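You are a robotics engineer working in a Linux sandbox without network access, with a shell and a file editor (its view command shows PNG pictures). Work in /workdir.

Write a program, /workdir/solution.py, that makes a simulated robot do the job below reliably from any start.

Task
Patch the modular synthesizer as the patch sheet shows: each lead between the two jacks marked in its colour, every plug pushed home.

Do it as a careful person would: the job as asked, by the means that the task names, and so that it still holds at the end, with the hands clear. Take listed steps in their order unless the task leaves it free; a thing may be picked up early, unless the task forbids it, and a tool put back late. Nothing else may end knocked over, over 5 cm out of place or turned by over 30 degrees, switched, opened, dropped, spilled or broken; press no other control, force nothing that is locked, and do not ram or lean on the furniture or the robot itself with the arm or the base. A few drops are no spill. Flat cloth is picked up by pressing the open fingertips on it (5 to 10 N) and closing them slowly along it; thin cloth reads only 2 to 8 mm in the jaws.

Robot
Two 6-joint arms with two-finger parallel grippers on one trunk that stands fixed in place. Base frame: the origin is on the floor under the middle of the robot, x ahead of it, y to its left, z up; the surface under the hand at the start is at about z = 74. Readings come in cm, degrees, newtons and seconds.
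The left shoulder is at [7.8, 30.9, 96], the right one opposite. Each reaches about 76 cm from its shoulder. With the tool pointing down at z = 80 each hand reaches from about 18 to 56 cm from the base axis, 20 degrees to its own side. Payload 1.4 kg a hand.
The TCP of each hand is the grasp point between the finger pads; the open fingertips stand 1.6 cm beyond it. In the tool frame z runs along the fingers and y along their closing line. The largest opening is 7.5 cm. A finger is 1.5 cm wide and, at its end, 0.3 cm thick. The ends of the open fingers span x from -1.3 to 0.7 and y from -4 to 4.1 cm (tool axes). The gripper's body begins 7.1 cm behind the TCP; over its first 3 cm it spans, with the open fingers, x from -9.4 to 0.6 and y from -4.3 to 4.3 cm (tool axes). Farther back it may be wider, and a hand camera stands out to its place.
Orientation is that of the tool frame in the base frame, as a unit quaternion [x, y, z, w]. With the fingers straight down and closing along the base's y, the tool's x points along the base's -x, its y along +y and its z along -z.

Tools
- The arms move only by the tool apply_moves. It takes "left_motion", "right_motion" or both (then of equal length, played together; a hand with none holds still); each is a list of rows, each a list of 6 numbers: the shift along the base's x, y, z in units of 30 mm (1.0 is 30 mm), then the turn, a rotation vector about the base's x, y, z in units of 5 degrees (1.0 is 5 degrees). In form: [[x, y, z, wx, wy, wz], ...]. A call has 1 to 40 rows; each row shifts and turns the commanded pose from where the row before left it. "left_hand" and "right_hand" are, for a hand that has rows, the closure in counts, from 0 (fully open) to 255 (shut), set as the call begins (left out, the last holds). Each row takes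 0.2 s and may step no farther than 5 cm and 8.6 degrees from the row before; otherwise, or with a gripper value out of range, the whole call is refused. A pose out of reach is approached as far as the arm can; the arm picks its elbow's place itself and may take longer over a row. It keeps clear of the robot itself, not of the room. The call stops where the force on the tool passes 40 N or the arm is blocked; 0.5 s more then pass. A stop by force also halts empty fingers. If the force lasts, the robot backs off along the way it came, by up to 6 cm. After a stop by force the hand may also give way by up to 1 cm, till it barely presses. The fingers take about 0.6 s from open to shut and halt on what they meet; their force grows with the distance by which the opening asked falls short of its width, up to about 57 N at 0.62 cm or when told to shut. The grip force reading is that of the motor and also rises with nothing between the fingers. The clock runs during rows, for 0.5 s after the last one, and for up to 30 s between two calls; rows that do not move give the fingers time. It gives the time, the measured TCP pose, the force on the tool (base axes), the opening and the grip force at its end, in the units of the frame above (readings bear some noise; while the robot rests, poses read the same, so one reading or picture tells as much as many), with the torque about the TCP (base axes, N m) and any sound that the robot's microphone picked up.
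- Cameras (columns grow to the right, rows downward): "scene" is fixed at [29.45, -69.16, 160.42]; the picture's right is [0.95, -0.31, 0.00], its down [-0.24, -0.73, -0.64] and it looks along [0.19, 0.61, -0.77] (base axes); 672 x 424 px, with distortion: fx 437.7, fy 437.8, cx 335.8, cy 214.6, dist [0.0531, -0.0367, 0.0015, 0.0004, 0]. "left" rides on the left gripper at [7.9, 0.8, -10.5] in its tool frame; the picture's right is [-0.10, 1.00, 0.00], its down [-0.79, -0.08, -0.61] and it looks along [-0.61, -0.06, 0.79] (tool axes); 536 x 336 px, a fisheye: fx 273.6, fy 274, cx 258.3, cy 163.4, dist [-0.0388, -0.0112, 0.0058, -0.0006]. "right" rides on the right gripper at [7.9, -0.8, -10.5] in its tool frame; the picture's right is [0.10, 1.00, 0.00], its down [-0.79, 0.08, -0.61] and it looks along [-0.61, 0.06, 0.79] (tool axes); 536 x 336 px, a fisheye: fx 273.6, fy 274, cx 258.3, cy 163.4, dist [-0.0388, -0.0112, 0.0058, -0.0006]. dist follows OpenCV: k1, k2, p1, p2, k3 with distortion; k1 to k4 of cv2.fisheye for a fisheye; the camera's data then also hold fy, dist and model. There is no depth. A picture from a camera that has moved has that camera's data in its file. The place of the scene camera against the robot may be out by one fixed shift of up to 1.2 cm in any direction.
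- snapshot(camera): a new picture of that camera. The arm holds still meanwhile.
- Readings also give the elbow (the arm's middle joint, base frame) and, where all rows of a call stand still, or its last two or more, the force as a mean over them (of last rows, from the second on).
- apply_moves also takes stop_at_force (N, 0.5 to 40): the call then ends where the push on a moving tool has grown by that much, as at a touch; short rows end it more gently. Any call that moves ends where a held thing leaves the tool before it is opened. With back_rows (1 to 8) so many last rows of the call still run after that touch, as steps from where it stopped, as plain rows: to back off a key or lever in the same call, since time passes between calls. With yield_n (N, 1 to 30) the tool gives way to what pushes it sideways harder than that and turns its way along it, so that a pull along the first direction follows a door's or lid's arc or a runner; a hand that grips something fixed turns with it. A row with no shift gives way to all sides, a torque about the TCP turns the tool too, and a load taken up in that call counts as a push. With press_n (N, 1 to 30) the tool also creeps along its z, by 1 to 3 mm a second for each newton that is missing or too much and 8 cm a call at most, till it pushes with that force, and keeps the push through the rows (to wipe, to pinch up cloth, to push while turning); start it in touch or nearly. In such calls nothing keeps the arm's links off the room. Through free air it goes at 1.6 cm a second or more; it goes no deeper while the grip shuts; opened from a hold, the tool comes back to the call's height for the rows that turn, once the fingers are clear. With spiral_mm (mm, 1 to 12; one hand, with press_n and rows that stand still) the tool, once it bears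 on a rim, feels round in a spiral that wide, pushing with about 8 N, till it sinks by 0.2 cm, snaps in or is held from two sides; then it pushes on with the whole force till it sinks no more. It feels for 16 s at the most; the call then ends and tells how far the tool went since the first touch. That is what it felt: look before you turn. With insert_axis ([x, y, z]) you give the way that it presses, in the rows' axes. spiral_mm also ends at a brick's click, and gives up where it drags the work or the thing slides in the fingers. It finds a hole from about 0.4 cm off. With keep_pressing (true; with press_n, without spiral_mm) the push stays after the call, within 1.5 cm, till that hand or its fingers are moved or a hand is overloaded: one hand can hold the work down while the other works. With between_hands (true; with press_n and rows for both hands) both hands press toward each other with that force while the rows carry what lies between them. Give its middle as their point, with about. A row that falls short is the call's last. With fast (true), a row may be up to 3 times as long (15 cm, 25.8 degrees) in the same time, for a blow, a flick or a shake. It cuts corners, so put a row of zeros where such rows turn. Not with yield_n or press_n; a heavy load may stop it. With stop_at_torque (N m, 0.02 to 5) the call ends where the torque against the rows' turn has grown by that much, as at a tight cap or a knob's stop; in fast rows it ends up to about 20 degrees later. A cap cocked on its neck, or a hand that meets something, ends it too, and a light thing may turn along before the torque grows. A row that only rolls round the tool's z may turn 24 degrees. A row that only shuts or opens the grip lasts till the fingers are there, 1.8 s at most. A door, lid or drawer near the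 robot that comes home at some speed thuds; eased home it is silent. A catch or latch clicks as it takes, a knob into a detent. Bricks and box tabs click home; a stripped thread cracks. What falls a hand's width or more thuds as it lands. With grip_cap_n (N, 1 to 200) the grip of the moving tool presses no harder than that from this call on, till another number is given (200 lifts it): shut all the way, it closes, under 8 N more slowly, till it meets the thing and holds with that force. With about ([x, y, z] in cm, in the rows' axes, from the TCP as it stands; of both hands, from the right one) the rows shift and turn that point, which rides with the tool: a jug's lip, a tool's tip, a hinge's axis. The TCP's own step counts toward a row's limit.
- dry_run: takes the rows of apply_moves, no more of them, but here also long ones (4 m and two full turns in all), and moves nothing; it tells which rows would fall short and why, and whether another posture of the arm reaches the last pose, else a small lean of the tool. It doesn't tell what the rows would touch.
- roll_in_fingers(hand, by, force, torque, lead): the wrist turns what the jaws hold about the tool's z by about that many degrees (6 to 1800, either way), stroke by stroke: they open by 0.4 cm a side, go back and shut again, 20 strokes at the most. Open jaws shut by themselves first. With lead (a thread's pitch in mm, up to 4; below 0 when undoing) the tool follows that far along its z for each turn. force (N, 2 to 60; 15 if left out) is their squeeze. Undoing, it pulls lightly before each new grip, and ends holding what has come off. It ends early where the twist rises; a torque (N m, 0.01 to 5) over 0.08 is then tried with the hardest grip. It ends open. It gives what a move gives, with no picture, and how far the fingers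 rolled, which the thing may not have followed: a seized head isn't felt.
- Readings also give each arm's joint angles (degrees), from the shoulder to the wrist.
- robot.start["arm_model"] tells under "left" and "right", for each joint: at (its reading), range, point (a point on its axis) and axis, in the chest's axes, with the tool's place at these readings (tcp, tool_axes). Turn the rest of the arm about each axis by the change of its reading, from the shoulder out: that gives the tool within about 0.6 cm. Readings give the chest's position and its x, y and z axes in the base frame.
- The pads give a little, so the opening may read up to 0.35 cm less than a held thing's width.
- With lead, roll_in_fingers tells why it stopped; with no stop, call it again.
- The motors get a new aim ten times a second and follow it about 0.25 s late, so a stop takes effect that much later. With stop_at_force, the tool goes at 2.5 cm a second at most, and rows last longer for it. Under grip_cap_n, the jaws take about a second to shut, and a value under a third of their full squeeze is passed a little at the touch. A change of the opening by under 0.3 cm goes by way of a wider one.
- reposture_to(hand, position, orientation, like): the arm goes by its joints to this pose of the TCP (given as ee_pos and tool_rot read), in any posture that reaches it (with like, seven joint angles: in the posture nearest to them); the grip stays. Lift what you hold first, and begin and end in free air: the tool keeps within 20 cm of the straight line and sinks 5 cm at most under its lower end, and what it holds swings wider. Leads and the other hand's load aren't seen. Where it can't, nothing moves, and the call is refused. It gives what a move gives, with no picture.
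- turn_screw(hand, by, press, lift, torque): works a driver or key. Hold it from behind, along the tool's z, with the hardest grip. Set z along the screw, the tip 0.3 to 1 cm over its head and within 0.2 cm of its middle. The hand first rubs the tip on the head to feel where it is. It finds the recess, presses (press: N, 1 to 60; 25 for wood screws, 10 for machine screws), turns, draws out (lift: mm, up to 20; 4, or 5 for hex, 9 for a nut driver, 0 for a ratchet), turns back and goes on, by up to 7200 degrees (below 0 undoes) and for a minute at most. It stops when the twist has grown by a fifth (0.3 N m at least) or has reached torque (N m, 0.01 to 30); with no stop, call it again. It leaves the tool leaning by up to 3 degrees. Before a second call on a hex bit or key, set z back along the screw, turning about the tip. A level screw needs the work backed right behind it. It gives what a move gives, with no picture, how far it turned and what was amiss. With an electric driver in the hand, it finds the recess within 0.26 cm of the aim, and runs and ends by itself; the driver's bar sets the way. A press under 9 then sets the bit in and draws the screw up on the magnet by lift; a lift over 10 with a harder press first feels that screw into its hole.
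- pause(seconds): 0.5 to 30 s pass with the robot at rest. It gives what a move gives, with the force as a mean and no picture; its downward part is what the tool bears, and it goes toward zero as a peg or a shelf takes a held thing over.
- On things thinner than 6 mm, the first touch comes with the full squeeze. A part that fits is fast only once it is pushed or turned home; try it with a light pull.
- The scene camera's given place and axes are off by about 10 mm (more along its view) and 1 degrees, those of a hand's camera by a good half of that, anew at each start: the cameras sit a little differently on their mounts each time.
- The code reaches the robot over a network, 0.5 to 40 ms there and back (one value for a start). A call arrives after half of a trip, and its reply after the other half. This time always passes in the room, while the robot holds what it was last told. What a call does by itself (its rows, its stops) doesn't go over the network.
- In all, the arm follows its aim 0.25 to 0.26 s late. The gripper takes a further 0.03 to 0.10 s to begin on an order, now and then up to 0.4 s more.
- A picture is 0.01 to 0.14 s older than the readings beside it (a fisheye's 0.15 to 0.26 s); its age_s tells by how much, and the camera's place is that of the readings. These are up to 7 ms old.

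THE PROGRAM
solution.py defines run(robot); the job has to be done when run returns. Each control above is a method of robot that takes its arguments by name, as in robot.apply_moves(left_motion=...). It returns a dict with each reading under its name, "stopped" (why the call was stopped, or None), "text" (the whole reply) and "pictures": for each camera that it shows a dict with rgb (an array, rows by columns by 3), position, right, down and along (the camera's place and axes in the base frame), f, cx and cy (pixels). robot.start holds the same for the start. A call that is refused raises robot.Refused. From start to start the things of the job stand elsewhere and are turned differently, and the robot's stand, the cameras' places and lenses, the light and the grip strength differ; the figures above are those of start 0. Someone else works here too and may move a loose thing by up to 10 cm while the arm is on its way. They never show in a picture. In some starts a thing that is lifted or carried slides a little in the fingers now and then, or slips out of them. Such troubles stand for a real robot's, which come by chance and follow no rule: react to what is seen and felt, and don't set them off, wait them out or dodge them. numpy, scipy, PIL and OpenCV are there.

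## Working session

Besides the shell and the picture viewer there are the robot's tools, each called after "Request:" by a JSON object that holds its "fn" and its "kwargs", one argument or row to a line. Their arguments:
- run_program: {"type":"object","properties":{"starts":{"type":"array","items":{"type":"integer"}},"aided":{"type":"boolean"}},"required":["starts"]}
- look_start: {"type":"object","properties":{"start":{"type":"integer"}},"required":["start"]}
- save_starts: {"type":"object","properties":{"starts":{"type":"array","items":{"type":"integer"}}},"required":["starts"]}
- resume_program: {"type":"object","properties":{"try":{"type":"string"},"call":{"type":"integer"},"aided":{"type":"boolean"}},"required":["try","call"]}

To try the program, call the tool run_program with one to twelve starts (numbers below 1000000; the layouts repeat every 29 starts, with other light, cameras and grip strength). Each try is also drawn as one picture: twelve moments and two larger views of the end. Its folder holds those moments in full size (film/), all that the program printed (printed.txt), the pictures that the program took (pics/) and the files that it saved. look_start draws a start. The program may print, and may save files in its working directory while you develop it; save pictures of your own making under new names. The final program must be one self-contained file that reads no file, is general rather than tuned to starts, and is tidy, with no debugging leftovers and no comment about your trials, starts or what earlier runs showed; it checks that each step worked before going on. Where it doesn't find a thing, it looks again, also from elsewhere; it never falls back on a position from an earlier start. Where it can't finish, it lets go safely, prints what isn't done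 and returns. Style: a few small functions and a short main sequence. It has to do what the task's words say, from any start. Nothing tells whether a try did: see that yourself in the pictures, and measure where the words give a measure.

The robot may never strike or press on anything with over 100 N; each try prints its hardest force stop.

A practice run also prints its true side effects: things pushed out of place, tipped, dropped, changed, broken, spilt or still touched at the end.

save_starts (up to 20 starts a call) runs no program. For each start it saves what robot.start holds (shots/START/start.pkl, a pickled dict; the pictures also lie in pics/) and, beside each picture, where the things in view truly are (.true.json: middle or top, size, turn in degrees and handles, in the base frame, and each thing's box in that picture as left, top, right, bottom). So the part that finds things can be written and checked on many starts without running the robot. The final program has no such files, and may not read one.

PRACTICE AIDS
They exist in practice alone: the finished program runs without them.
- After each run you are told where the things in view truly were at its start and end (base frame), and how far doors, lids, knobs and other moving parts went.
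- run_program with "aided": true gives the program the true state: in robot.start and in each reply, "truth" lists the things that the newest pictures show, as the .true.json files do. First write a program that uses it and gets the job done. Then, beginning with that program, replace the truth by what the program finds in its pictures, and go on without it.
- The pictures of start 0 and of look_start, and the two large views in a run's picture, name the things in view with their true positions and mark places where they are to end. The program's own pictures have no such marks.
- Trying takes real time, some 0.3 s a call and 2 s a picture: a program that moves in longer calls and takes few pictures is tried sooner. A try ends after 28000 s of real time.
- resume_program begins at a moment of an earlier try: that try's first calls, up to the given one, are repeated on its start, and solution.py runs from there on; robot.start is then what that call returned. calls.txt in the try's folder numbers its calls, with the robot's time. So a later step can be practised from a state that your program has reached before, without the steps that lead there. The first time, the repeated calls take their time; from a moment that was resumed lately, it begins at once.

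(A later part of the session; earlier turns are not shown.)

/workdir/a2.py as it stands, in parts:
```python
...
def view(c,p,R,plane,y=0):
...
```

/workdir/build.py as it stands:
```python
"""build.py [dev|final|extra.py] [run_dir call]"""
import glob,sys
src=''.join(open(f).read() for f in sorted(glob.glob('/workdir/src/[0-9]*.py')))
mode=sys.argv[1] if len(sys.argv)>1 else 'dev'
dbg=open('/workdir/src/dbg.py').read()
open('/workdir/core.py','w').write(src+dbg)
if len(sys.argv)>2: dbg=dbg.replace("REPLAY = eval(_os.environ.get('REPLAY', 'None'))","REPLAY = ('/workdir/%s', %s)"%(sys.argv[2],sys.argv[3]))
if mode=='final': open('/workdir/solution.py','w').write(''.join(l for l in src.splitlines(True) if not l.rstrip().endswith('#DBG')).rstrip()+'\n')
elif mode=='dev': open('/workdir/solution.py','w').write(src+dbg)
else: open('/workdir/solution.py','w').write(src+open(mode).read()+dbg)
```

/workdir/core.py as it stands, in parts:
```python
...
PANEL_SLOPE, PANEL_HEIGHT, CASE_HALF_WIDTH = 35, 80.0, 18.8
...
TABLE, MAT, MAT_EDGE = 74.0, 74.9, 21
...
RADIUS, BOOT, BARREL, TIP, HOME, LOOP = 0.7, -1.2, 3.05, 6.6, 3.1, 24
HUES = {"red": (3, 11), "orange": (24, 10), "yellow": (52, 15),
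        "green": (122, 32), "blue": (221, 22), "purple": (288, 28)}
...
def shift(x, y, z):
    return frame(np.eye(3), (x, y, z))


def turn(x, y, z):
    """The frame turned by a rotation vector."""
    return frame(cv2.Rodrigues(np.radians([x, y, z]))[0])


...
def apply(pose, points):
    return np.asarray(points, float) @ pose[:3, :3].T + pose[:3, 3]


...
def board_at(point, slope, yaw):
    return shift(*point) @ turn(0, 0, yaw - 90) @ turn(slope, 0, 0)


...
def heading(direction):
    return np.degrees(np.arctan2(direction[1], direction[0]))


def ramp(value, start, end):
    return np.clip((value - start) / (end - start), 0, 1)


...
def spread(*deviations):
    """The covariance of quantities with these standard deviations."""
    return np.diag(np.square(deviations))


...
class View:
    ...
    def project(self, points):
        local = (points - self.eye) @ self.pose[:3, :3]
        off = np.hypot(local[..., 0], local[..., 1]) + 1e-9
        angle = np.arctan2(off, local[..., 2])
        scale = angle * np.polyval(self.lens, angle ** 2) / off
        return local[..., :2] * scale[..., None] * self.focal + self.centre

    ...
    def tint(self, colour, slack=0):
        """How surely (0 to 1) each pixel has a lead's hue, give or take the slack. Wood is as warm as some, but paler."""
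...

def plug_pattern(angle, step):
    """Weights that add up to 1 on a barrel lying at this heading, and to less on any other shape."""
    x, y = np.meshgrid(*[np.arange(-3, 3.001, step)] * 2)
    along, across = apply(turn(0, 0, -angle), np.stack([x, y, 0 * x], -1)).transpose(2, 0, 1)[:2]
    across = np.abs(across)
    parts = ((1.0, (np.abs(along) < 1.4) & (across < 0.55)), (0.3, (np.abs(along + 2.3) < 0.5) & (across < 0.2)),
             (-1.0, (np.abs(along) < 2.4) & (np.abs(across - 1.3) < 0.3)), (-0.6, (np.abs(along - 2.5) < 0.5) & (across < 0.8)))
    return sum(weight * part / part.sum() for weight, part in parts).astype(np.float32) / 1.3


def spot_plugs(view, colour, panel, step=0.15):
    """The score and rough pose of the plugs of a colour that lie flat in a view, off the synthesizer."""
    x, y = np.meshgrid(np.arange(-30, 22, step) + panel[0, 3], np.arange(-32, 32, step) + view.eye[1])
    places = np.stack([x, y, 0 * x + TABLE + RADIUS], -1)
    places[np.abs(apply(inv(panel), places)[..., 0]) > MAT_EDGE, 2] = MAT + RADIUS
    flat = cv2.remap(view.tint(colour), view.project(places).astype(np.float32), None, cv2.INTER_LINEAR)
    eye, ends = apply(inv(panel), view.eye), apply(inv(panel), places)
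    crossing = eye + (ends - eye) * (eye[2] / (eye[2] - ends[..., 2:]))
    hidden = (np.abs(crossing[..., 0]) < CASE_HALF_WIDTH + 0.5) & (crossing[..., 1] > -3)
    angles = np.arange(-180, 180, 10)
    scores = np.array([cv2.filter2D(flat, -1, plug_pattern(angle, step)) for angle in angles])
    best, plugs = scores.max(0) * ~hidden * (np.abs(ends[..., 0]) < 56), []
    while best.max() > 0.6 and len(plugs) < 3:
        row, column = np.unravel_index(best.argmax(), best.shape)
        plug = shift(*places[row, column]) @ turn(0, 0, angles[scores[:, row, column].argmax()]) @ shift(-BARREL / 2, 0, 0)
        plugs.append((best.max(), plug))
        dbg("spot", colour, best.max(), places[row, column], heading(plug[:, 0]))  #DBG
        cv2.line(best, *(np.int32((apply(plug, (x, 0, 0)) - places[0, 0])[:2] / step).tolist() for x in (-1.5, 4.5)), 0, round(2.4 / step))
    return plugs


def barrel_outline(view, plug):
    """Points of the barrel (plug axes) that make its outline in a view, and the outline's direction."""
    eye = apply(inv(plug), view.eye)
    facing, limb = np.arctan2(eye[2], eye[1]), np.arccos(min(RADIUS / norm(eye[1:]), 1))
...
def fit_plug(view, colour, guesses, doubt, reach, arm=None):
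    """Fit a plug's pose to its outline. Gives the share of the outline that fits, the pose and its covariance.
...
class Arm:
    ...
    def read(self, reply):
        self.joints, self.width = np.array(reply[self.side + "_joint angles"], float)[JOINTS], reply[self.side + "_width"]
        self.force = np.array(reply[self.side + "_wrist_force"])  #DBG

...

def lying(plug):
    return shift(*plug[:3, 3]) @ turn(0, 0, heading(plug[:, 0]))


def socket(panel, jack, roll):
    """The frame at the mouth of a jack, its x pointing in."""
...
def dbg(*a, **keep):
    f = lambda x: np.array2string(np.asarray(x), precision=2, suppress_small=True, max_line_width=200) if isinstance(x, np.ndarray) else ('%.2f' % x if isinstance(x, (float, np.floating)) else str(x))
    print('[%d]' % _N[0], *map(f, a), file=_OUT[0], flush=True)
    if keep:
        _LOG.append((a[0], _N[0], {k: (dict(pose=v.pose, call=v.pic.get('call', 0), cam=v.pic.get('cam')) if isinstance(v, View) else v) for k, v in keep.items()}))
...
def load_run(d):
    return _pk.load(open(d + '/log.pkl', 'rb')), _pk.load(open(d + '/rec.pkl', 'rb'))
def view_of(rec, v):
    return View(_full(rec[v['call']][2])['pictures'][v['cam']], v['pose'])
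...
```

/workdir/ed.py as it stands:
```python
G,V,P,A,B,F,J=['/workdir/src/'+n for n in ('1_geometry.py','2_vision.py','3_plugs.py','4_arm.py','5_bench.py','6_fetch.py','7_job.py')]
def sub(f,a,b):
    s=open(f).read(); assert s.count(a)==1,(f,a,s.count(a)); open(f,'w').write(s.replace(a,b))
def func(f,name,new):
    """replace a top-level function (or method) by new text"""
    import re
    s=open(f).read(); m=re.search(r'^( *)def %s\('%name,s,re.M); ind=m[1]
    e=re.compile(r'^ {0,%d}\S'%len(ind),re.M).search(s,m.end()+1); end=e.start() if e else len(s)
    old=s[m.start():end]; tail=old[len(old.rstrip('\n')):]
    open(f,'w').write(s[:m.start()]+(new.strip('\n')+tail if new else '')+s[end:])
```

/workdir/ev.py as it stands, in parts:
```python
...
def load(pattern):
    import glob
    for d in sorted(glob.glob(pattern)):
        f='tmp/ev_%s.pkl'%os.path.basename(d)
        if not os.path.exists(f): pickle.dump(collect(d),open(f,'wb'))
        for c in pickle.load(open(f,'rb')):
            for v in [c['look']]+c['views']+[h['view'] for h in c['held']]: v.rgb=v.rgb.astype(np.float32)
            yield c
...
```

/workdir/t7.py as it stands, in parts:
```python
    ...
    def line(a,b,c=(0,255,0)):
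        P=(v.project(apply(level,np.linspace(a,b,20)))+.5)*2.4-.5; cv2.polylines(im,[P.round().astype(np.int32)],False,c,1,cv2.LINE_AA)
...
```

```bash
cd /workdir; ls runs | tr '\n' ' '; echo; for d in runs/021_* runs/023_*; do echo "== $d $(grep -m1 '] panel' $d/dbg.txt)"; grep -m1 places $d/dbg.txt | cut -c1-330; grep '] plan' $d/dbg.txt | head -5 | cut -c1-150; done; cat t38.py; cat t40.py; cat ev.py
```

```text
003_start0 004_start0 005_start0 006_start0 007_start0 007_start1 007_start10 007_start13 007_start2 007_start3 008_start0 009_start0 009_start1 009_start10 010_start0 011_start0 012_start0 013_start0 014_start0 015_start0 015_start1 015_start3 016_start0 016_start1 017_start0 017_start1 017_start2 017_start3 017_start4 017_start5 018_start2 019_start29 019_start30 019_start32 019_start33 019_start34 019_start39 020_start10 020_start4 020_start5 021_start29 021_start30 021_start32 021_start33 022_start32 023_start31 023_start35 023_start36 023_start42 023_start46 023_start68 
== runs/021_start29 [3] panel [41.27  0.45 80.  ] -3.04
[13] places {'red': [[5.0, 32.0], [5.0, 36.0]], 'orange': [[8.0, -32.0], [9.0, -36.0]], 'yellow': [[6.0, 23.0], [6.0, 27.0]], 'green': [[5.0, 40.0], [5.0, 44.0]], 'blue': [[7.0, -24.0], [8.0, -28.0]], 'purple': [[9.0, -41.0], [10.0, -45.0]]}
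[15] plan [ 5.84 23.22 75.58] 0.41 [(161, 'left', 2, 0, -10), (231, 'left', 4, -5, -10)]
[45] plan [ 9.11 22.01 75.59] 8.45 []
[45] plan [ 4.73 27.39 75.6 ] -3.04 [(241, 'left', 4, -5, 0)]
[90] plan [  9.09 -40.57  75.59] 2.55 [(301, 'right', 5, 0, 0), (235, 'right', 6, 0, 0)]
[120] plan [  0.05 -36.86  75.59] -48.66 [(262, 'right', 5, 0, 0)]
== runs/021_start30 [3] panel [41.57 21.25 80.  ] -0.27
[13] places {'red': [[7.0, 32.0], [7.0, 36.0]], 'orange': [[10.0, -32.0], [10.0, -37.0]], 'yellow': [[6.0, 23.0], [6.0, 28.0]], 'green': [[7.0, 40.0], [7.0, 44.0]], 'blue': [[10.0, -24.0], [10.0, -28.0]], 'purple': [[10.0, -41.0], [11.0, -45.0]]}
[15] plan [ 6.22 23.37 75.59] -2.01 [(153, 'left', 2, 0, -5), (218, 'left', 4, 0, -5)]
[43] plan [ 4.6  25.53 75.59] 25.23 [(222, 'left', 4, 0, 0)]
[75] plan [ 10.18 -40.79  75.59] -0.16 [(339, 'left', 5, 0, -15), (273, 'left', 6, 0, -15), (335, 'right', 5, 30, 0), (249, 'right', 6, 10, 0)]
[116] plan [  4.23 -37.05  75.59] -40.96 [(270, 'left', 5, 0, 0), (296, 'right', 5, 30, 0)]
[149] plan [  9.95 -23.99  75.59] -0.11 [(345, 'left', 9, -35, 0), (167, 'left', 13, -10, 0), (183, 'right', 13, 30, 0)]
== runs/021_start32 [3] panel [33.91 24.26 80.  ] 5.58
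[13] places {'red': [[7.0, 32.0], [8.0, 36.0]], 'orange': [[4.0, -33.0], [4.0, -38.0]], 'yellow': [[7.0, 23.0], [7.0, 28.0]], 'green': [[8.0, 40.0], [9.0, 45.0]], 'blue': [[3.0, -25.0], [3.0, -29.0]], 'purple': [[4.0, -42.0], [5.0, -46.0]]}
[15] plan [ 6.37 23.48 75.59] 0.01 [(154, 'left', 2, 0, -5), (219, 'left', 4, 0, -5)]
[41] plan [ 8.08 28.08 75.59] 30.01 [(247, 'left', 4, 0, 0)]
[71] plan [  4.32 -41.88  75.59] 9.73 [(318, 'left', 5, 0, -5), (250, 'left', 6, 0, -5), (334, 'right', 5, 30, 0), (246, 'right', 6, 10, 0)]
[96] plan [ -3.43 -38.4   75.59] -50.34 [(280, 'left', 5, 0, 0), (306, 'right', 5, 30, 0)]
[129] plan [  2.83 -25.15  75.58] 11.52 [(315, 'left', 9, 0, 0), (158, 'left', 13, 0, 0), (189, 'right', 13, 35, 0)]
== runs/021_start33 [3] panel [41.37  9.36 80.  ] 0.79
[13] places {'red': [[7.0, 32.0], [7.0, 36.0]], 'orange': [[11.0, -32.0], [11.0, -36.0]], 'yellow': [[7.0, 23.0], [7.0, 27.0]], 'green': [[7.0, 40.0], [7.0, 44.0]], 'blue': [[11.0, -24.0], [11.0, -28.0]], 'purple': [[11.0, -40.0], [12.0, -45.0]]}
[15] plan [ 6.62 23.05 75.59] 1.36 [(162, 'left', 2, 0, -10), (226, 'left', 4, 0, -10)]
[44] plan [ 3.07 24.6  75.59] 26.63 [(233, 'left', 4, 0, -10)]
[82] plan [ 11.14 -40.71  75.59] 1.16 [(321, 'right', 5, 15, 0), (241, 'right', 6, 0, 0)]
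[113] plan [  4.51 -36.7   75.59] -32.95 [(288, 'left', 5, 0, -10), (279, 'right', 5, 15, 0)]
[142] plan [ 10.42 -23.91  75.59] 1.11 [(366, 'right', 9, 60, 0), (174, 'right', 13, 20, 0)]
== runs/023_start31 [3] panel [30.57 14.41 80.  ] -4.64
[13] places {'red': [[8.0, 33.0], [8.0, 37.0]], 'orange': [[11.0, -32.0], [11.0, -36.0]], 'yellow': [[9.0, 24.0], [8.0, 29.0]], 'green': [[8.0, 41.0], [7.0, 45.0]], 'blue': [[10.0, -24.0], [10.0, -28.0]], 'purple': [[12.0, -40.0], [12.0, -45.0]]}
[15] plan [ 8.75 24.4  75.6 ] 0.05 [(158, 'left', 2, 0, 0), (221, 'left', 4, 0, 0)]
[43] plan [ 3.92 25.   75.6 ] 31.46 [(247, 'left', 4, 0, -15)]
[84] plan [ 11.75 -40.55  75.6 ] 3.29 [(351, 'left', 5, 0, -20), (286, 'left', 6, 0, -20), (317, 'right', 5, 10, 0), (242, 'right', 6, 0, 0)]
[113] plan [ -1.56 -42.27  75.6 ] -76.06 [(310, 'left', 5, 0, 0), (316, 'right', 5, 10, 0)]
[154] plan [  9.31 -24.    75.6 ] 3.90 [(309, 'left', 9, 0, 0), (156, 'left', 13, 0, 0), (360, 'right', 9, 55, 0), (167, 'right', 13, 15, 0)]
== runs/023_start35 [3] panel [32.82 25.58 80.  ] -2.42
[13] places {'red': [[3.0, 32.0], [3.0, 36.0]], 'orange': [[11.0, -33.0], [11.0, -37.0]], 'yellow': [[3.0, 24.0], [3.0, 28.0]], 'green': [[2.0, 40.0], [2.0, 45.0]], 'blue': [[10.0, -24.0], [11.0, -28.0]], 'purple': [[12.0, -41.0], [12.0, -45.0]]}
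[15] plan [ 3.55 23.5  75.6 ] 1.58 [(148, 'left', 2, 0, -5), (215, 'left', 4, 0, -5)]
[49] plan [ 1.32 25.53 75.6 ] 28.64 [(219, 'left', 4, 0, 0)]
[99] plan [ 11.72 -41.18  75.6 ] 1.99 [(315, 'left', 5, 0, 0), (250, 'left', 6, 0, 0), (336, 'right', 5, 25, 0), (256, 'right', 6, 10, 0)]
[130] plan [  2.97 -35.39  75.6 ] -44.11 [(256, 'left', 5, 0, 0), (277, 'right', 5, 25, 0)]
[182] plan [ 10.27 -24.33  75.6 ] 2.34 [(313, 'left', 9, 0, 0), (161, 'left', 13, 0, 0), (182, 'right', 13, 25, 0)]
== runs/023_start36 [3] panel [48.32 20.12 80.  ] -2.63
[13] places {'red': [[-1.0, 31.0], [-1.0, 35.0]], 'orange': [[1.0, -33.0], [1.0, -37.0]], 'yellow': [[-0.0, 23.0], [-1.0, 27.0]], 'green': [[-1.0, 40.0], [-1.0, 44.0]], 'blue': [[0.0, -24.0], [1.0, -29.0]], 'purple': [[1.0, -41.0], [1.0, -45.0]]}
[15] plan [-0.68 22.88 75.6 ] -0.79 [(130, 'left', 2, 0, 0), (198, 'left', 4, 0, 0)]
[44] plan [ 1.2  27.37 75.6 ] 32.26 [(233, 'left', 4, 0, 0)]
[70] plan [  0.95 -41.23  75.6 ] -1.42 [(321, 'left', 5, 0, -10), (262, 'left', 6, -10, -10), (347, 'right', 5, 50, 0), (263, 'right', 6, 35, 0)]
[107] plan [  1.64 -40.74  75.6 ] -58.20 [(298, 'left', 5, 0, 0), (344, 'right', 5, 50, 0)]
[139] plan [  0.41 -24.36  75.6 ] -0.55 [(365, 'left', 9, -55, 0), (179, 'left', 13, -25, 0), (205, 'right', 13, 55, 0)]
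== runs/023_start42 [3] panel [36.62 25.89 80.  ] 1.20
[13] places {'red': [[8.0, 31.0], [8.0, 35.0]], 'orange': [[6.0, -34.0], [5.0, -38.0]], 'yellow': [[8.0, 23.0], [8.0, 27.0]], 'green': [[8.0, 40.0], [8.0, 44.0]], 'blue': [[7.0, -25.0], [6.0, -30.0]], 'purple': [[5.0, -42.0], [4.0, -46.0]]}
[15] plan [ 7.61 22.79 75.6 ] -0.29 [(163, 'left', 2, 0, -10), (226, 'left', 4, 0, -10)]
[45] plan [-1.76 21.1  75.6 ] 33.08 []
[45] plan [-3.35 22.74 75.6 ] 33.08 []
[45] plan [-0.35 22.74 75.6 ] 33.08 []
[45] plan [-3.35 22.74 75.6 ] 17.14 []
== runs/023_start46 [3] panel [48.52 15.16 80.  ] 8.12
[13] places {'red': [[4.0, 32.0], [5.0, 36.0]], 'orange': [[-5.0, -35.0]], 'yellow': [[4.0, 24.0], [4.0, 28.0]], 'green': [[5.0, 41.0], [6.0, 45.0]], 'blue': [[-4.0, -22.0], [-5.0, -27.0]], 'purple': [[-6.0, -39.0], [-6.0, -43.0]]}
[15] plan [ 3.77 23.98 75.6 ] 2.94 [(142, 'left', 2, 0, 0), (219, 'left', 4, -10, 0)]
[46] plan [-3.46 19.64 74.7 ] 38.77 []
[46] plan [-4.01 23.9  75.6 ] 38.77 [(218, 'left', 4, -10, 0)]
[53] plan [-3.44 19.59 74.7 ] 39.06 []
[53] plan [-4.01 23.9  75.6 ] 39.06 [(218, 'left', 4, -10, 0)]
== runs/023_start68 [3] panel [47.23 -7.35 80.  ] -0.21
[13] places {'red': [[6.0, 32.0], [6.0, 36.0]], 'orange': [[7.0, -32.0], [7.0, -36.0]], 'yellow': [[6.0, 28.0]], 'green': [[6.0, 40.0], [6.0, 44.0]], 'blue': [[6.0, -24.0], [7.0, -28.0]], 'purple': [[7.0, -41.0], [7.0, -45.0]]}
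[15] plan [ 5.52 27.6  75.6 ] -1.15 [(187, 'left', 2, -15, 0), (269, 'left', 4, -30, 0)]
[60] plan [ 3.14 19.82 74.7 ] 20.00 []
[60] plan [ 4.57 27.53 75.6 ] 9.89 [(271, 'left', 4, -30, 0)]
[81] plan [-2.19 18.61 74.7 ] 0.00 []
[81] plan [-2.43 27.53 75.6 ] -0.00 [(269, 'left', 4, -30, 0), (270, 'right', 4, 15, 10)]
from t23 import *
for i in (2,6,3,13,18,22,23,24,8,15,28):
    level,P=level_of(i); panel=level@board_at((0,0,80),35,0); A={s:arm(i,s) for s in('left','right')}
    b=Bench.__new__(Bench); b.panel,b.level=panel,level
    s='%2d x%.0f y%3.0f '%(i,panel[0,3],panel[1,3])
    for j,sense in ((4,-1),(5,1),(10,-1),(14,1),(12,-1)):
        s+=' | %d:'%j
        for side in ('left','right'):
            R=[r for r in range(-20,51,10) if A[side].reaches(seated(socket(panel,j,r*sense),3.1)@PUSH_GRASP) and b.clearance(seated(socket(panel,j,r*sense),3.1)@PUSH_GRASP,2.4,False)>.3]
            s+=' %s%s'%(side[0],(R[0],R[-1]) if R else '-')
    print(s,flush=True)
print([round(b.clearance(seated(socket(panel,10,r),3.1)@PUSH_GRASP,2.4,False),1) for r in range(-50,51,10)])
from t31 import *
import core
core.dbg=lambda *a,**k:None
def state(d,n):
    """bench as it was at call n"""
    for m,b,a,P in paths(d):
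        if m>=n-1: break
    log,rec=load_run(d); return b,log,rec
if __name__=='__main__':
  for d,n,plug in (('runs/023_start46',46,shift(43.42,35.05,74.7)@turn(0,0,40)@shift(-1.5,0,0)),('runs/023_start68',45,shift(52.4,13.75,75.6)@turn(0,0,15))):
    b,log,rec=state(d,n); print(apply(inv(b.level),plug[:3,3]))
    for yaw in (0,180):
      for pitch in (48,20,0,-15):
        print(yaw,pitch,end=': ')
        for roll in (-30,-20,-10,0,10,20,30):
            P=approach(pitch,roll,yaw); c=[b.clearance(plug@p,3.2) for p in P]
            print('%d:%.1f/%d%s%s'%(roll,min(c),np.argmin(c),'R' if b.left.reaches(plug@P[-1]) else '-','L' if b.left.reaches(plug@P[0]) else '-'),end=' ')
        print()
"""collect held views with their truth -> tmp/ev_<run>.pkl"""
from t31 import *
import pickle,os
def collect(d):
    log,rec=load_run(d); poses={}
    for n,b,a,P in paths(d): poses[n]=P[-1]
    truth={l[1]:l[2] for l in log if l[0]=='truth'}
    def plugs(n,c): return [t for t in truth.get(n,[]) if t['name']==c+' plug']
    lines=open(d+'/dbg.txt').read().split('\n')
    homes=[(int(l[1:l.index(']')]),l.split()[2],int(l.split()[3])) for l in lines if '] HOME' in l]
    A,B=[],[]
    for n,c,j in homes:
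        want=apply(b.panel,JACKS[j]+(0,0,.9)); P=[np.array(p['centre']) for m in range(n-3,n+4) for p in plugs(m,c) if norm(p['centre']-want)<2.5]
        if P: A.append(want); B.append(P[-1])
    A,B=np.array(A),np.array(B); a0,b0=A.mean(0),B.mean(0); u,v=(A-a0)[:,:2],(B-b0)[:,:2]
    th=np.degrees(np.arctan2((u[:,0]*v[:,1]-u[:,1]*v[:,0]).sum(),(u*v).sum())); T=shift(*a0)@turn(0,0,-th)@shift(*-b0)   # true -> believed
    def near(n,c,plug):
        P=[(norm(apply(T,p['centre'])-apply(plug,(2.7,0,0))),p) for p in plugs(n,c)]; P=[p for p in P if p[0]<2.8]
        if not P: return None,None
        p=min(P,key=lambda p:p[0])[1]; return apply(T,p['centre']),p['tilt']
    out=[]; cur=None; look=None
    for l in log:
        if l[0]=='lookout': look=l
        if l[0]=='plug':
            if cur is None or cur['held'] or len(cur['views'])==2 or l[1]>cur['n']+2:
                cur=dict(run=d,n=l[1],colour=l[2]['colour'],look=view_of(rec,look[2]['v']),views=[],held=[],panel=b.panel,T=T,est=[]); out.append(cur)
            cur['views'].append(view_of(rec,l[2]['v'])); cur['est'].append(l[2]['plug'])
            if len(cur['views'])==2:
                cur['grip']=poses.get(l[1]+3); cur['true'],cur['tilt']=near(l[1],cur['colour'],l[2]['plug'])
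                cur['direct']=any(m[0]=='held' and l[1]+5<=m[1]<=l[1]+6 for m in log)
        if l[0]=='held':
            k=l[2]; t,tilt=near(l[1],k['colour'],k['plug']); line=next(x for x in lines if x.startswith('[%d] held'%l[1]))
            cur['held'].append(dict(n=l[1],view=view_of(rec,k['v']),tool=k['tool'],plug=k['plug'],width=k['width'],true=t,tilt=tilt,share=float(line.split()[2]),tip=np.array(line[line.rindex('[')+1:-1].split(),float)))
    for c in out:
        for v in [c['look']]+c['views']+[h['view'] for h in c['held']]: v.rgb=v.rgb.astype(np.uint8); v.pic=None
    return out
def load(pattern):
    import glob
    for d in sorted(glob.glob(pattern)):
        f='tmp/ev_%s.pkl'%os.path.basename(d)
        if not os.path.exists(f): pickle.dump(collect(d),open(f,'wb'))
        for c in pickle.load(open(f,'rb')):
            for v in [c['look']]+c['views']+[h['view'] for h in c['held']]: v.rgb=v.rgb.astype(np.float32)
            yield c
def tilt_err(plug,h):
    """by how much the plug must be turned about its y to have the true tilt"""
    f=lambda a: np.degrees(np.arccos(-(plug@turn(0,a,0))[2,0]))
    return (h['tilt']-f(0))/(f(1)-f(0))
def pitch_of(plug,tool): return np.degrees(np.arcsin((inv(plug)@tool)[0,2]))
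if __name__=='__main__':
    for c in load(sys.argv[1]):
        H=[h for h in c['held'] if h['true'] is not None]
        if not H: continue
        g=pitch_of(lying(c['est'][1]),c['grip']) if c['direct'] else np.nan
        print(c['run'][-2:],c['n'],c['colour'][:3],'grip %.1f'%g,'a%.1f'%(inv(H[0]['plug'])@H[0]['tool'])[0,3],' '.join('%.0f/%.0f%s'%(pitch_of(h['plug']@turn(0,tilt_err(h['plug'],h),0),h['tool']),pitch_of(h['plug'],h['tool']),'' if h['share']>.6 else '?') for h in H))
```

```bash
cd /workdir
python3 - <<'E'
from ed import *
func(P,'spot_plugs','''
def spot_plugs(view, colour, panel, step=0.15):
    """The score and pose of the plugs of a colour that lie flat in a view, off the synthesizer."""
    x, y = np.meshgrid(np.arange(-30, 22, step) + panel[0, 3], np.arange(-32, 32, step) + view.eye[1])
    places = np.stack([x, y, 0 * x + MAT + RADIUS], -1)
    flat = cv2.remap(view.tint(colour), view.project(places).astype(np.float32), None, cv2.INTER_LINEAR)
    eye, ends = apply(inv(panel), view.eye), apply(inv(panel), places)
    crossing = eye + (ends - eye) * (eye[2] / (eye[2] - ends[..., 2:]))
    hidden = (np.abs(crossing[..., 0]) < CASE_HALF_WIDTH + 0.5) & (crossing[..., 1] > -3)
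    angles = np.arange(-180, 180, 10)
    scores = np.array([cv2.filter2D(flat, -1, plug_pattern(angle, step)) for angle in angles])
    best, plugs = scores.max(0) * ~hidden * (np.abs(ends[..., 0]) < 56), []
    while best.max() > 0.6 and len(plugs) < 3:
        row, column = np.unravel_index(best.argmax(), best.shape)
        middle = places[row, column]
        plug = shift(*middle) @ turn(0, 0, angles[scores[:, row, column].argmax()]) @ shift(-BARREL / 2, 0, 0)
        drop = (MAT - TABLE) * ramp(abs(ends[row, column, 0]), MAT_EDGE + 0.8, MAT_EDGE - 0.4)
        grounded = shift(*drop * (middle - view.eye) / (view.eye - middle)[2]) @ plug
        share, fitted, _ = fit_plug(view, colour, [grounded], spread(0.7, 0.7, 0.05, 0.5, 0.5, 8), 0.5)
        plugs.append((best.max() - 0.5 * ramp(share, 0.8, 0.3), lying(fitted) if share > 0.6 else grounded))
        dbg("spot", colour, best.max(), share, places[row, column], heading(plug[:, 0]))  #DBG
        cv2.line(best, *(np.int32((apply(plug, (x, 0, 0)) - places[0, 0])[:2] / step).tolist() for x in (-1.5, 4.5)), 0, round(2.4 / step))
    return plugs
''')
sub(F,'''def lying(plug):
    return shift(*plug[:3, 3]) @ turn(0, 0, heading(plug[:, 0]))


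''','')
sub(P,'''def plug_pattern(angle, step):''','''def lying(plug):
    return shift(*plug[:3, 3]) @ turn(0, 0, heading(plug[:, 0]))


def plug_pattern(angle, step):''')
E
python3 build.py; cat > t42.py <<'E'
"""spot scores and shares on recorded lookouts against the truth"""
from t31 import *
import core,glob
R=[]
core.dbg=lambda *a,**k: R.append(a) if a[0]=='spot' else None
out=[]
for d in sorted(sum((glob.glob(p) for p in sys.argv[1:]),[])):
    log,rec=load_run(d); truth={l[1]:l[2] for l in log if l[0]=='truth'}
    panel=[l[2]['panel'] for l in log if l[0]=='panel'][-1]; level=panel@inv(board_at((0,0,80),35,0))
    lines=open(d+'/dbg.txt').read().split('\n'); seen=set()
    for l in log:
        if l[0]!='lookout' or not isinstance(l[2]['v'],dict): continue
        c=next(x for x in lines if x.startswith('[%d] lookout'%l[1])).split()[2]; v=view_of(rec,l[2]['v']); n=l[2]['v']['call']
        for col in (HUES if c=='all' else [c]):
            R.clear(); S=spot_plugs(v,col,panel); T=[np.array(t['centre']) for t in truth.get(n,[]) if t['name']==col+' plug']
            for r,(s,p) in zip(R,S):
                dist=min([norm((t-apply(p,(2.7,0,0)))[:2]) for t in T],default=99); out.append((d[5:],n,col,r[2],r[3],s,dist,apply(inv(level),p[:3,3]),heading(p[:,0])))
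import pickle; pickle.dump(out,open('tmp/spots.pkl','wb'))
good=[o for o in out if o[6]<2.5]; print(len(good),'true; score pct',np.percentile([o[3] for o in good],[1,5,25,50]).round(2),'share pct',np.percentile([o[4] for o in good],[1,5,25,50]).round(2))
for o in out:
    if o[6]>=2.5 or o[5]<.85: print('FALSE' if o[6]>=2.5 else 'true ',o[0],o[1],o[2],'%.2f %.2f -> %.2f d%.1f'%o[3:7],o[7].round(1),round(o[8]))
E
time python3 t42.py 'runs/021_*' 'runs/023_*' | cut -c1-120 | head -90
```

```text
345 true; score pct [0.62 0.64 0.98 1.  ] share pct [0.06 0.42 0.93 0.95]
FALSE 021_start29 10 orange 1.00 0.95 -> 1.00 d99.0 [  8.1 -32.2  75.6] 3
FALSE 021_start29 10 orange 1.00 0.96 -> 1.00 d99.0 [  8.6 -36.3  75.6] 3
FALSE 021_start29 10 orange 0.82 0.47 -> 0.48 d99.0 [ 12.5 -18.4  74.7] 0
FALSE 021_start29 13 red 0.67 0.00 -> 0.17 d12.7 [-2.  35.4 75.6] -180
FALSE 021_start29 13 orange 0.70 0.37 -> 0.27 d99.0 [ 0.5 17.5 74.7] 160
FALSE 021_start29 13 yellow 0.74 0.40 -> 0.34 d14.9 [-3.6 22.7 75.6] -180
FALSE 021_start29 13 green 0.73 0.01 -> 0.23 d13.3 [-3.  43.6 75.6] -180
FALSE 021_start29 15 yellow 0.75 0.46 -> 0.41 d14.3 [-3.  22.9 75.6] -180
FALSE 021_start29 45 yellow 0.77 0.05 -> 0.27 d9.5 [-7.2  1.7 74.7] -60
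FALSE 021_start29 45 yellow 0.74 0.10 -> 0.24 d9.8 [-9.4  5.6 74.7] 110
FALSE 021_start29 120 purple 0.69 0.14 -> 0.19 d8.8 [-2.6 -5.4 74.7] 30
FALSE 021_start29 227 red 0.67 0.05 -> 0.17 d12.4 [-1.5 31.3 75.6] -180
FALSE 021_start29 262 red 0.77 0.31 -> 0.27 d11.6 [-0.2  4.9 74.7] 150
FALSE 021_start29 262 red 0.68 0.38 -> 0.26 d7.9 [-3.5 27.8 75.6] -140
FALSE 021_start29 290 orange 1.00 0.93 -> 1.00 d99.0 [  8.6 -36.2  75.6] -2
FALSE 021_start29 290 orange 0.99 0.94 -> 0.99 d99.0 [  8.  -32.4  75.6] 4
FALSE 021_start29 290 orange 0.74 0.48 -> 0.43 d99.0 [  0.3 -18.6  74.7] 170
FALSE 021_start29 320 orange 1.00 0.93 -> 1.00 d99.0 [  5.2 -31.9  75.6] -39
FALSE 021_start29 320 orange 0.74 0.46 -> 0.39 d99.0 [  1.  -18.1  74.7] -180
FALSE 021_start29 320 orange 0.73 0.34 -> 0.27 d99.0 [ -7.3 -13.5  74.7] -150
FALSE 021_start29 352 green 0.71 0.48 -> 0.39 d12.8 [-2.6 43.7 75.6] -180
FALSE 021_start29 380 green 0.63 0.24 -> 0.13 d10.8 [-1.3 24.2 75.6] -120
FALSE 021_start30 10 orange 1.00 0.92 -> 1.00 d99.0 [ 10.2 -32.3  75.6] 1
FALSE 021_start30 10 orange 1.00 0.93 -> 1.00 d99.0 [ 10.3 -36.5  75.6] 1
FALSE 021_start30 13 red 0.64 0.56 -> 0.39 d15.6 [-3.  36.2 75.6] -180
FALSE 021_start30 13 yellow 0.70 0.47 -> 0.37 d16.6 [-4.7 23.7 75.6] -180
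FALSE 021_start30 13 green 0.72 0.18 -> 0.22 d16.3 [-3.3 44.6 75.6] -180
FALSE 021_start30 15 yellow 0.70 0.45 -> 0.34 d14.8 [-2.9 23.7 75.6] -180
FALSE 021_start30 43 yellow 0.78 0.46 -> 0.45 d14.8 [-4.2 21.1 74.9] -160
FALSE 021_start30 43 yellow 0.76 0.06 -> 0.26 d10.4 [-9.5  4.5 74.7] 130
FALSE 021_start30 116 purple 0.75 0.41 -> 0.36 d9.9 [-2.5 -5.5 74.7] 40
FALSE 021_start30 209 red 0.62 0.50 -> 0.32 d14.6 [-1.9 36.5 75.6] -180
FALSE 021_start30 238 red 0.77 0.18 -> 0.27 d11.6 [ 0.3  5.  74.7] -180
FALSE 021_start30 238 red 0.66 0.08 -> 0.16 d17.2 [-8.5  5.6 74.7] -180
FALSE 021_start30 264 orange 1.00 0.95 -> 1.00 d99.0 [ 10.2 -32.3  75.6] 1
FALSE 021_start30 264 orange 1.00 0.93 -> 1.00 d99.0 [ 10.1 -36.3  75.6] -3
FALSE 021_start30 264 orange 0.67 0.37 -> 0.23 d99.0 [  6.9 -18.3  74.7] 10
FALSE 021_start30 292 orange 0.98 0.93 -> 0.98 d99.0 [ -0.3 -28.5  75.6] -35
FALSE 021_start30 292 orange 0.74 0.10 -> 0.24 d99.0 [-8.4 -7.6 74.7] -170
FALSE 021_start30 292 orange 0.71 0.07 -> 0.21 d99.0 [-3.  -6.1 74.7] 10
FALSE 021_start30 332 green 0.71 0.54 -> 0.45 d15.4 [-2.4 44.5 75.6] -180
FALSE 021_start30 359 green 0.65 0.32 -> 0.18 d9.1 [-1.2 25.3 75.6] -120
FALSE 021_start32 10 orange 1.00 0.95 -> 1.00 d99.0 [  3.6 -33.4  75.6] 11
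FALSE 021_start32 10 orange 0.99 0.95 -> 0.99 d99.0 [  4.  -37.6  75.6] 10
FALSE 021_start32 13 red 0.63 0.51 -> 0.34 d15.1 [-2.  32.8 75.6] -180
FALSE 021_start32 13 orange 0.66 0.19 -> 0.16 d99.0 [ 0.9 16.9 74.7] 160
FALSE 021_start32 13 yellow 0.72 0.28 -> 0.22 d16.0 [-3.7 24.6 75.6] -180
FALSE 021_start32 13 green 0.72 0.50 -> 0.42 d15.1 [-0.8 45.3 75.6] -180
FALSE 021_start32 15 yellow 0.72 0.44 -> 0.36 d16.2 [-3.9 24.5 75.6] -180
FALSE 021_start32 41 yellow 0.81 0.42 -> 0.43 d12.9 [-10.6  11.1  74.7] 120
FALSE 021_start32 41 yellow 0.81 0.32 -> 0.33 d9.0 [-6.3  2.5 74.7] -60
FALSE 021_start32 96 purple 0.79 0.13 -> 0.29 d8.6 [-2.8 -5.2 74.7] 30
FALSE 021_start32 158 blue 0.70 0.08 -> 0.20 d12.7 [-8.6 -1.  74.7] 50
FALSE 021_start32 158 blue 0.60 0.13 -> 0.10 d15.6 [-9.6 -1.9 74.7] -140
FALSE 021_start32 190 red 0.63 0.50 -> 0.33 d15.3 [-1.8 37.  75.6] -180
FALSE 021_start32 217 red 0.75 0.17 -> 0.25 d6.8 [-0.1 10.4 74.7] 140
FALSE 021_start32 217 red 0.62 0.43 -> 0.25 d14.3 [-4.1 27.6 75.6] -150
FALSE 021_start32 246 orange 1.00 0.95 -> 1.00 d99.0 [  3.6 -33.4  75.6] 10
FALSE 021_start32 246 orange 0.99 0.96 -> 0.99 d99.0 [  3.9 -37.4  75.6] 7
FALSE 021_start32 246 orange 0.66 0.36 -> 0.22 d99.0 [ 14.8 -18.2  74.7] -180
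FALSE 021_start32 275 orange 0.97 0.96 -> 0.97 d99.0 [ -2.2 -30.3  75.6] -39
FALSE 021_start32 275 orange 0.72 0.07 -> 0.22 d99.0 [-6.5 -7.8 74.7] -160
FALSE 021_start32 275 orange 0.62 0.42 -> 0.24 d99.0 [ 13.2 -18.   74.7] 0
FALSE 021_start32 305 green 0.72 0.55 -> 0.47 d15.0 [-0.7 45.3 75.6] -180
FALSE 021_start32 331 green 0.63 0.38 -> 0.22 d9.8 [ 1.9 25.6 75.6] -120
FALSE 021_start32 331 green 0.62 0.37 -> 0.19 d14.4 [-11.2   5.8  74.7] -80
FALSE 021_start33 10 orange 1.00 0.96 -> 1.00 d99.0 [ 10.9 -36.4  75.6] 3
FALSE 021_start33 10 orange 1.00 0.93 -> 1.00 d99.0 [ 10.8 -32.2  75.6] 2
FALSE 021_start33 13 red 0.64 0.33 -> 0.17 d15.5 [-2.5 31.3 75.6] -180
FALSE 021_start33 13 yellow 0.75 0.44 -> 0.39 d16.5 [-3.7 22.9 75.6] -180
FALSE 021_start33 13 green 0.73 0.55 -> 0.47 d15.2 [-2.1 39.6 75.6] -180
FALSE 021_start33 15 yellow 0.75 0.42 -> 0.37 d16.3 [-3.6 23.  75.6] -180
FALSE 021_start33 44 yellow 0.85 0.07 -> 0.35 d12.7 [-10.8   3.7  74.7] 130
FALSE 021_start33 44 yellow 0.81 0.46 -> 0.47 d12.8 [-4.4 20.4 74.7] -160
FALSE 021_start33 113 purple 0.77 0.07 -> 0.27 d7.4 [-2.4 -5.9 74.7] 40
FALSE 021_start33 226 blue 0.82 0.14 -> 0.32 d6.9 [ 0.5 -0.  74.7] -150
FALSE 021_start33 256 red 0.63 0.27 -> 0.13 d14.7 [-1.8 31.3 75.6] -180
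FALSE 021_start33 285 red 0.72 0.52 -> 0.44 d8.0 [-0.4  9.6 74.7] 130
FALSE 021_start33 285 red 0.66 0.42 -> 0.27 d13.9 [-2.5 29.4 75.6] -150
FALSE 021_start33 312 orange 0.99 0.90 -> 0.99 d99.0 [ 10.9 -32.2  75.6] 3
FALSE 021_start33 312 orange 0.97 0.89 -> 0.97 d99.0 [ 11.1 -36.   75.6] -4
FALSE 021_start33 353 orange 0.87 0.94 -> 0.87 d99.0 [ -2.  -26.8  75.6] -42
FALSE 021_start33 353 orange 0.78 0.03 -> 0.28 d99.0 [-9.6 -4.9 74.7] -180
FALSE 021_start33 353 orange 0.70 0.13 -> 0.20 d99.0 [-3.2 -4.7 74.7] 0
FALSE 021_start33 355 orange 0.99 0.88 -> 0.99 d99.0 [ -2.  -26.6  75.6] -42
FALSE 021_start33 355 orange 0.86 0.43 -> 0.49 d99.0 [-22.4   5.2  74.7] -80
FALSE 021_start33 355 orange 0.77 0.40 -> 0.37 d99.0 [-2.6 -8.3 74.7] 0
FALSE 021_start33 383 green 0.72 0.13 -> 0.22 d13.7 [-0.6 44.  75.6] -180
FALSE 021_start33 409 green 0.65 0.37 -> 0.22 d11.4 [-2.1 24.4 75.6] -120Traceback (most recent call last):
  File "/workdir/t42.py", line 21, in <module>
    if o[6]>=2.5 or o[5]<.85: print('FALSE' if o[6]>=2.5 else 'true ',o[0],o[1],o[2],'%.2f %.2f -> %.2f d%.1f'%o[3:7],o[7].round(1),round(o[8]))
                              ~~~~~^^^^^^^^^^^^^^^^^^^^^^^^^^^^^^^^^^^^^^^^^^^^^^^^^^^^^^^^^^^^^^^^^^^^^^^^^^^^^^^^^^^^^^^^^^^^^^^^^^^^^^^^^^^^^
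BrokenPipeError: [Errno 32] Broken pipe

real	2m34.365s
user	2m32.331s
sys	0m1.392s
```

```bash
cd /workdir; python3 - <<'E'
import pickle,numpy as np
out=pickle.load(open('tmp/spots.pkl','rb'))
for o in out:
    true=o[6]<2.5 or (o[2]=='orange' and o[3]>.85 and o[4]>.8)
    if (not true and o[5]>.55) or (true and .3<o[5]<.88 and o[7][1]**2>17**2): print('true ' if true else 'FALSE',o[0],o[1],o[2],'%.2f %.2f -> %.2f d%.1f'%o[3:7],o[7].round(1),round(o[8]))
E
```

```text
true  021_start33 353 orange 0.87 0.94 -> 0.87 d99.0 [ -2.  -26.8  75.6] -42
true  023_start35 342 orange 0.86 0.96 -> 0.86 d99.0 [  3.3 -31.   75.6] -32
true  023_start42 43 yellow 0.85 0.96 -> 0.85 d0.3 [-1.9 20.9 75.6] 32
true  023_start46 10 orange 0.85 0.96 -> 0.85 d99.0 [ -5.5 -35.1  75.6] 3
FALSE 023_start46 10 orange 0.69 0.96 -> 0.69 d99.0 [ -5.1 -30.9  75.6] 3
true  023_start46 51 yellow 0.62 0.94 -> 0.62 d0.9 [-3.7 19.5 74.7] 39
true  023_start46 58 yellow 0.60 0.92 -> 0.60 d1.0 [-3.7 19.6 74.8] 39
true  023_start46 65 yellow 0.61 0.94 -> 0.61 d0.9 [-3.7 19.6 74.8] 39
true  023_start46 71 yellow 0.74 0.52 -> 0.46 d2.4 [-4.2 20.9 75.5] 40
true  023_start46 84 yellow 0.64 0.96 -> 0.64 d0.9 [-3.7 19.5 74.7] 38
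true  023_start46 90 yellow 0.76 0.56 -> 0.52 d2.4 [-4.2 20.9 75.6] 40
true  023_start46 103 yellow 0.64 0.96 -> 0.64 d0.9 [-3.7 19.5 74.7] 39
true  023_start46 109 yellow 0.76 0.56 -> 0.52 d2.5 [-4.2 21.  75.6] 40
true  023_start46 122 yellow 0.69 0.96 -> 0.69 d0.9 [-3.7 19.5 74.7] 39
true  023_start46 128 yellow 0.75 0.57 -> 0.52 d2.3 [-4.2 20.8 75.5] 40
true  023_start46 143 yellow 0.64 0.94 -> 0.64 d1.0 [-3.8 19.5 74.8] 39
true  023_start46 149 yellow 0.76 0.55 -> 0.51 d2.4 [-4.2 20.9 75.6] 40
true  023_start46 341 red 0.78 0.96 -> 0.78 d1.5 [-3.4 27.9 75.6] 56
FALSE 023_start46 383 orange 0.82 0.96 -> 0.82 d99.0 [ -5.3 -35.   75.6] 2
FALSE 023_start46 480 green 0.71 0.75 -> 0.66 d12.2 [ 0.7 45.9 75.6] -178
true  023_start46 539 yellow 0.64 0.96 -> 0.64 d1.0 [-3.8 19.6 74.8] 38
true  023_start46 546 yellow 0.64 0.92 -> 0.64 d1.0 [-3.8 19.6 74.7] 38
true  023_start46 553 yellow 0.64 0.94 -> 0.64 d1.0 [-3.7 19.7 74.8] 38
true  023_start46 560 yellow 0.62 0.96 -> 0.62 d1.1 [-3.7 19.7 74.9] 39
true  023_start46 566 yellow 0.76 0.56 -> 0.52 d2.5 [-4.2 21.  75.6] 40
true  023_start46 581 yellow 0.62 0.92 -> 0.62 d1.0 [-3.7 19.6 74.9] 39
true  023_start46 587 yellow 0.74 0.56 -> 0.50 d2.4 [-4.2 20.9 75.6] 40
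true  023_start46 602 yellow 0.65 0.96 -> 0.65 d0.9 [-3.7 19.5 74.7] 39
true  023_start46 608 yellow 0.74 0.59 -> 0.54 d2.3 [-4.2 20.8 75.5] 40
true  023_start46 623 yellow 0.62 0.96 -> 0.62 d0.8 [-3.7 19.5 74.7] 39
true  023_start46 629 yellow 0.77 0.56 -> 0.53 d2.4 [-4.1 21.  75.6] 40
true  023_start46 642 yellow 0.61 0.96 -> 0.61 d0.9 [-3.7 19.6 74.8] 38
true  023_start46 648 yellow 0.76 0.53 -> 0.49 d2.3 [-4.1 20.8 75.5] 40
true  023_start46 661 yellow 0.63 0.96 -> 0.63 d1.0 [-3.8 19.6 74.8] 38
true  023_start46 667 yellow 0.77 0.54 -> 0.50 d2.2 [-4.1 20.8 75.5] 40
true  023_start46 684 yellow 0.64 0.96 -> 0.64 d1.0 [-3.9 19.6 74.7] 38
true  023_start46 691 yellow 0.66 0.94 -> 0.66 d1.0 [-3.7 19.6 74.7] 39
true  023_start46 698 yellow 0.66 0.94 -> 0.66 d0.9 [-3.7 19.6 74.7] 39
true  023_start46 705 yellow 0.65 0.92 -> 0.65 d0.8 [-3.7 19.5 74.7] 39
true  023_start46 711 yellow 0.77 0.52 -> 0.48 d2.2 [-4.2 20.6 75.4] 40
true  023_start46 726 yellow 0.62 0.96 -> 0.62 d0.8 [-3.9 19.3 74.7] 39
FALSE 023_start46 732 yellow 0.74 0.61 -> 0.55 d2.6 [-4.6 21.1 75.4] 35
true  023_start46 747 yellow 0.64 0.92 -> 0.64 d0.9 [-3.7 19.5 74.7] 39
true  023_start46 753 yellow 0.74 0.60 -> 0.54 d2.3 [-4.1 20.8 75.5] 40
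true  023_start46 768 yellow 0.63 0.96 -> 0.63 d0.9 [-3.7 19.5 74.8] 39
true  023_start46 774 yellow 0.74 0.45 -> 0.39 d2.3 [-4.1 20.9 75.5] 40
true  023_start46 787 yellow 0.68 0.96 -> 0.68 d0.8 [-3.6 19.5 74.7] 39
true  023_start46 793 yellow 0.75 0.56 -> 0.51 d2.3 [-4.1 20.9 75.6] 40
true  023_start46 806 yellow 0.63 0.96 -> 0.63 d0.8 [-3.7 19.5 74.7] 38
FALSE 023_start46 812 yellow 0.77 0.61 -> 0.57 d2.8 [-4.7 21.4 75.6] 33
FALSE 023_start68 10 blue 1.00 0.96 -> 1.00 d2.6 [  6.3 -23.7  75.6] 0
FALSE 023_start68 10 blue 1.00 0.96 -> 1.00 d2.7 [  6.3 -28.   75.6] 1
FALSE 023_start68 10 purple 1.00 0.96 -> 1.00 d3.0 [  6.4 -40.5  75.6] 0
FALSE 023_start68 10 purple 1.00 0.94 -> 1.00 d3.1 [  6.4 -44.8  75.6] 0
true  023_start68 13 yellow 0.87 0.94 -> 0.87 d1.9 [ 5.4 23.3 75.6] -2
true  023_start68 15 yellow 0.80 0.96 -> 0.80 d1.9 [ 5.4 23.4 75.6] -2
true  023_start68 45 yellow 0.63 0.93 -> 0.63 d1.8 [ 5.4 20.9 75.6] 17
true  023_start68 53 yellow 0.79 0.38 -> 0.38 d1.1 [ 5.2 21.5 75.6] 20
true  023_start68 74 yellow 0.78 0.90 -> 0.78 d2.0 [ 5.5 20.7 75.6] 17
true  023_start68 87 yellow 0.64 0.94 -> 0.64 d1.8 [ 5.4 20.9 75.6] 17
true  023_start68 95 yellow 0.80 0.39 -> 0.40 d1.3 [ 5.2 21.3 75.6] 20
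true  023_start68 108 yellow 0.62 0.94 -> 0.62 d1.8 [ 5.4 20.9 75.6] 17
FALSE 023_start68 113 yellow 0.85 0.54 -> 0.58 d9.8 [-3.9 18.6 74.7] 20
true  023_start68 116 yellow 0.80 0.37 -> 0.37 d1.2 [ 5.4 21.4 75.6] 20
FALSE 023_start68 118 yellow 0.76 0.59 -> 0.56 d2.7 [ 4.2 20.4 74.8] 10
FALSE 023_start68 137 yellow 0.83 0.59 -> 0.63 d17.0 [-12.8  16.   74.7] -180
true  023_start68 137 yellow 0.79 0.40 -> 0.39 d1.2 [ 5.1 21.4 75.6] 20
true  023_start68 139 yellow 0.72 0.61 -> 0.53 d2.2 [ 4.9 20.7 74.7] 12
true  023_start68 152 yellow 0.63 0.93 -> 0.63 d2.0 [ 5.4 20.7 75.5] 17
true  023_start68 160 yellow 0.79 0.35 -> 0.34 d1.2 [ 5.5 21.5 75.6] 20
true  023_start68 162 yellow 0.74 0.61 -> 0.55 d2.1 [ 4.9 20.9 74.8] 10
true  023_start68 173 yellow 0.63 0.95 -> 0.63 d1.8 [ 5.4 20.9 75.6] 17
FALSE 023_start68 178 yellow 0.87 0.55 -> 0.63 d9.8 [-3.9 18.6 74.7] 20
true  023_start68 194 yellow 0.64 0.93 -> 0.64 d1.8 [ 5.4 20.9 75.6] 17
true  023_start68 202 yellow 0.80 0.38 -> 0.39 d1.2 [ 5.4 21.4 75.6] 20
true  023_start68 204 yellow 0.70 0.66 -> 0.56 d2.1 [ 5.4 20.9 74.8] 12
FALSE 023_start68 218 purple 1.00 0.93 -> 1.00 d3.0 [  6.4 -40.6  75.6] 0
FALSE 023_start68 218 purple 1.00 0.96 -> 1.00 d3.1 [  6.4 -44.8  75.6] 0
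FALSE 023_start68 247 purple 0.95 0.77 -> 0.91 d2.7 [ -6.  -36.1  75.6] -64
FALSE 023_start68 278 purple 0.85 0.81 -> 0.85 d3.9 [-10.6  -0.5  74.7] -109
FALSE 023_start68 319 blue 1.00 0.96 -> 1.00 d2.8 [  6.2 -23.9  75.6] 0
FALSE 023_start68 319 blue 1.00 0.96 -> 1.00 d2.8 [  6.2 -28.1  75.6] 0
FALSE 023_start68 345 blue 1.00 0.96 -> 1.00 d2.7 [  1.4 -23.2  75.6] -32
FALSE 023_start68 530 green 0.82 0.56 -> 0.58 d12.0 [-1.9 44.5 75.6] -180
FALSE 023_start68 599 yellow 0.69 0.72 -> 0.61 d4.6 [ 1.2 20.3 74.7] 15
FALSE 023_start68 605 yellow 0.67 0.69 -> 0.56 d5.0 [ 1.  19.9 74.7] 16
true  023_start68 690 yellow 0.76 0.93 -> 0.76 d2.0 [ 5.2 21.2 75.6] 15
```

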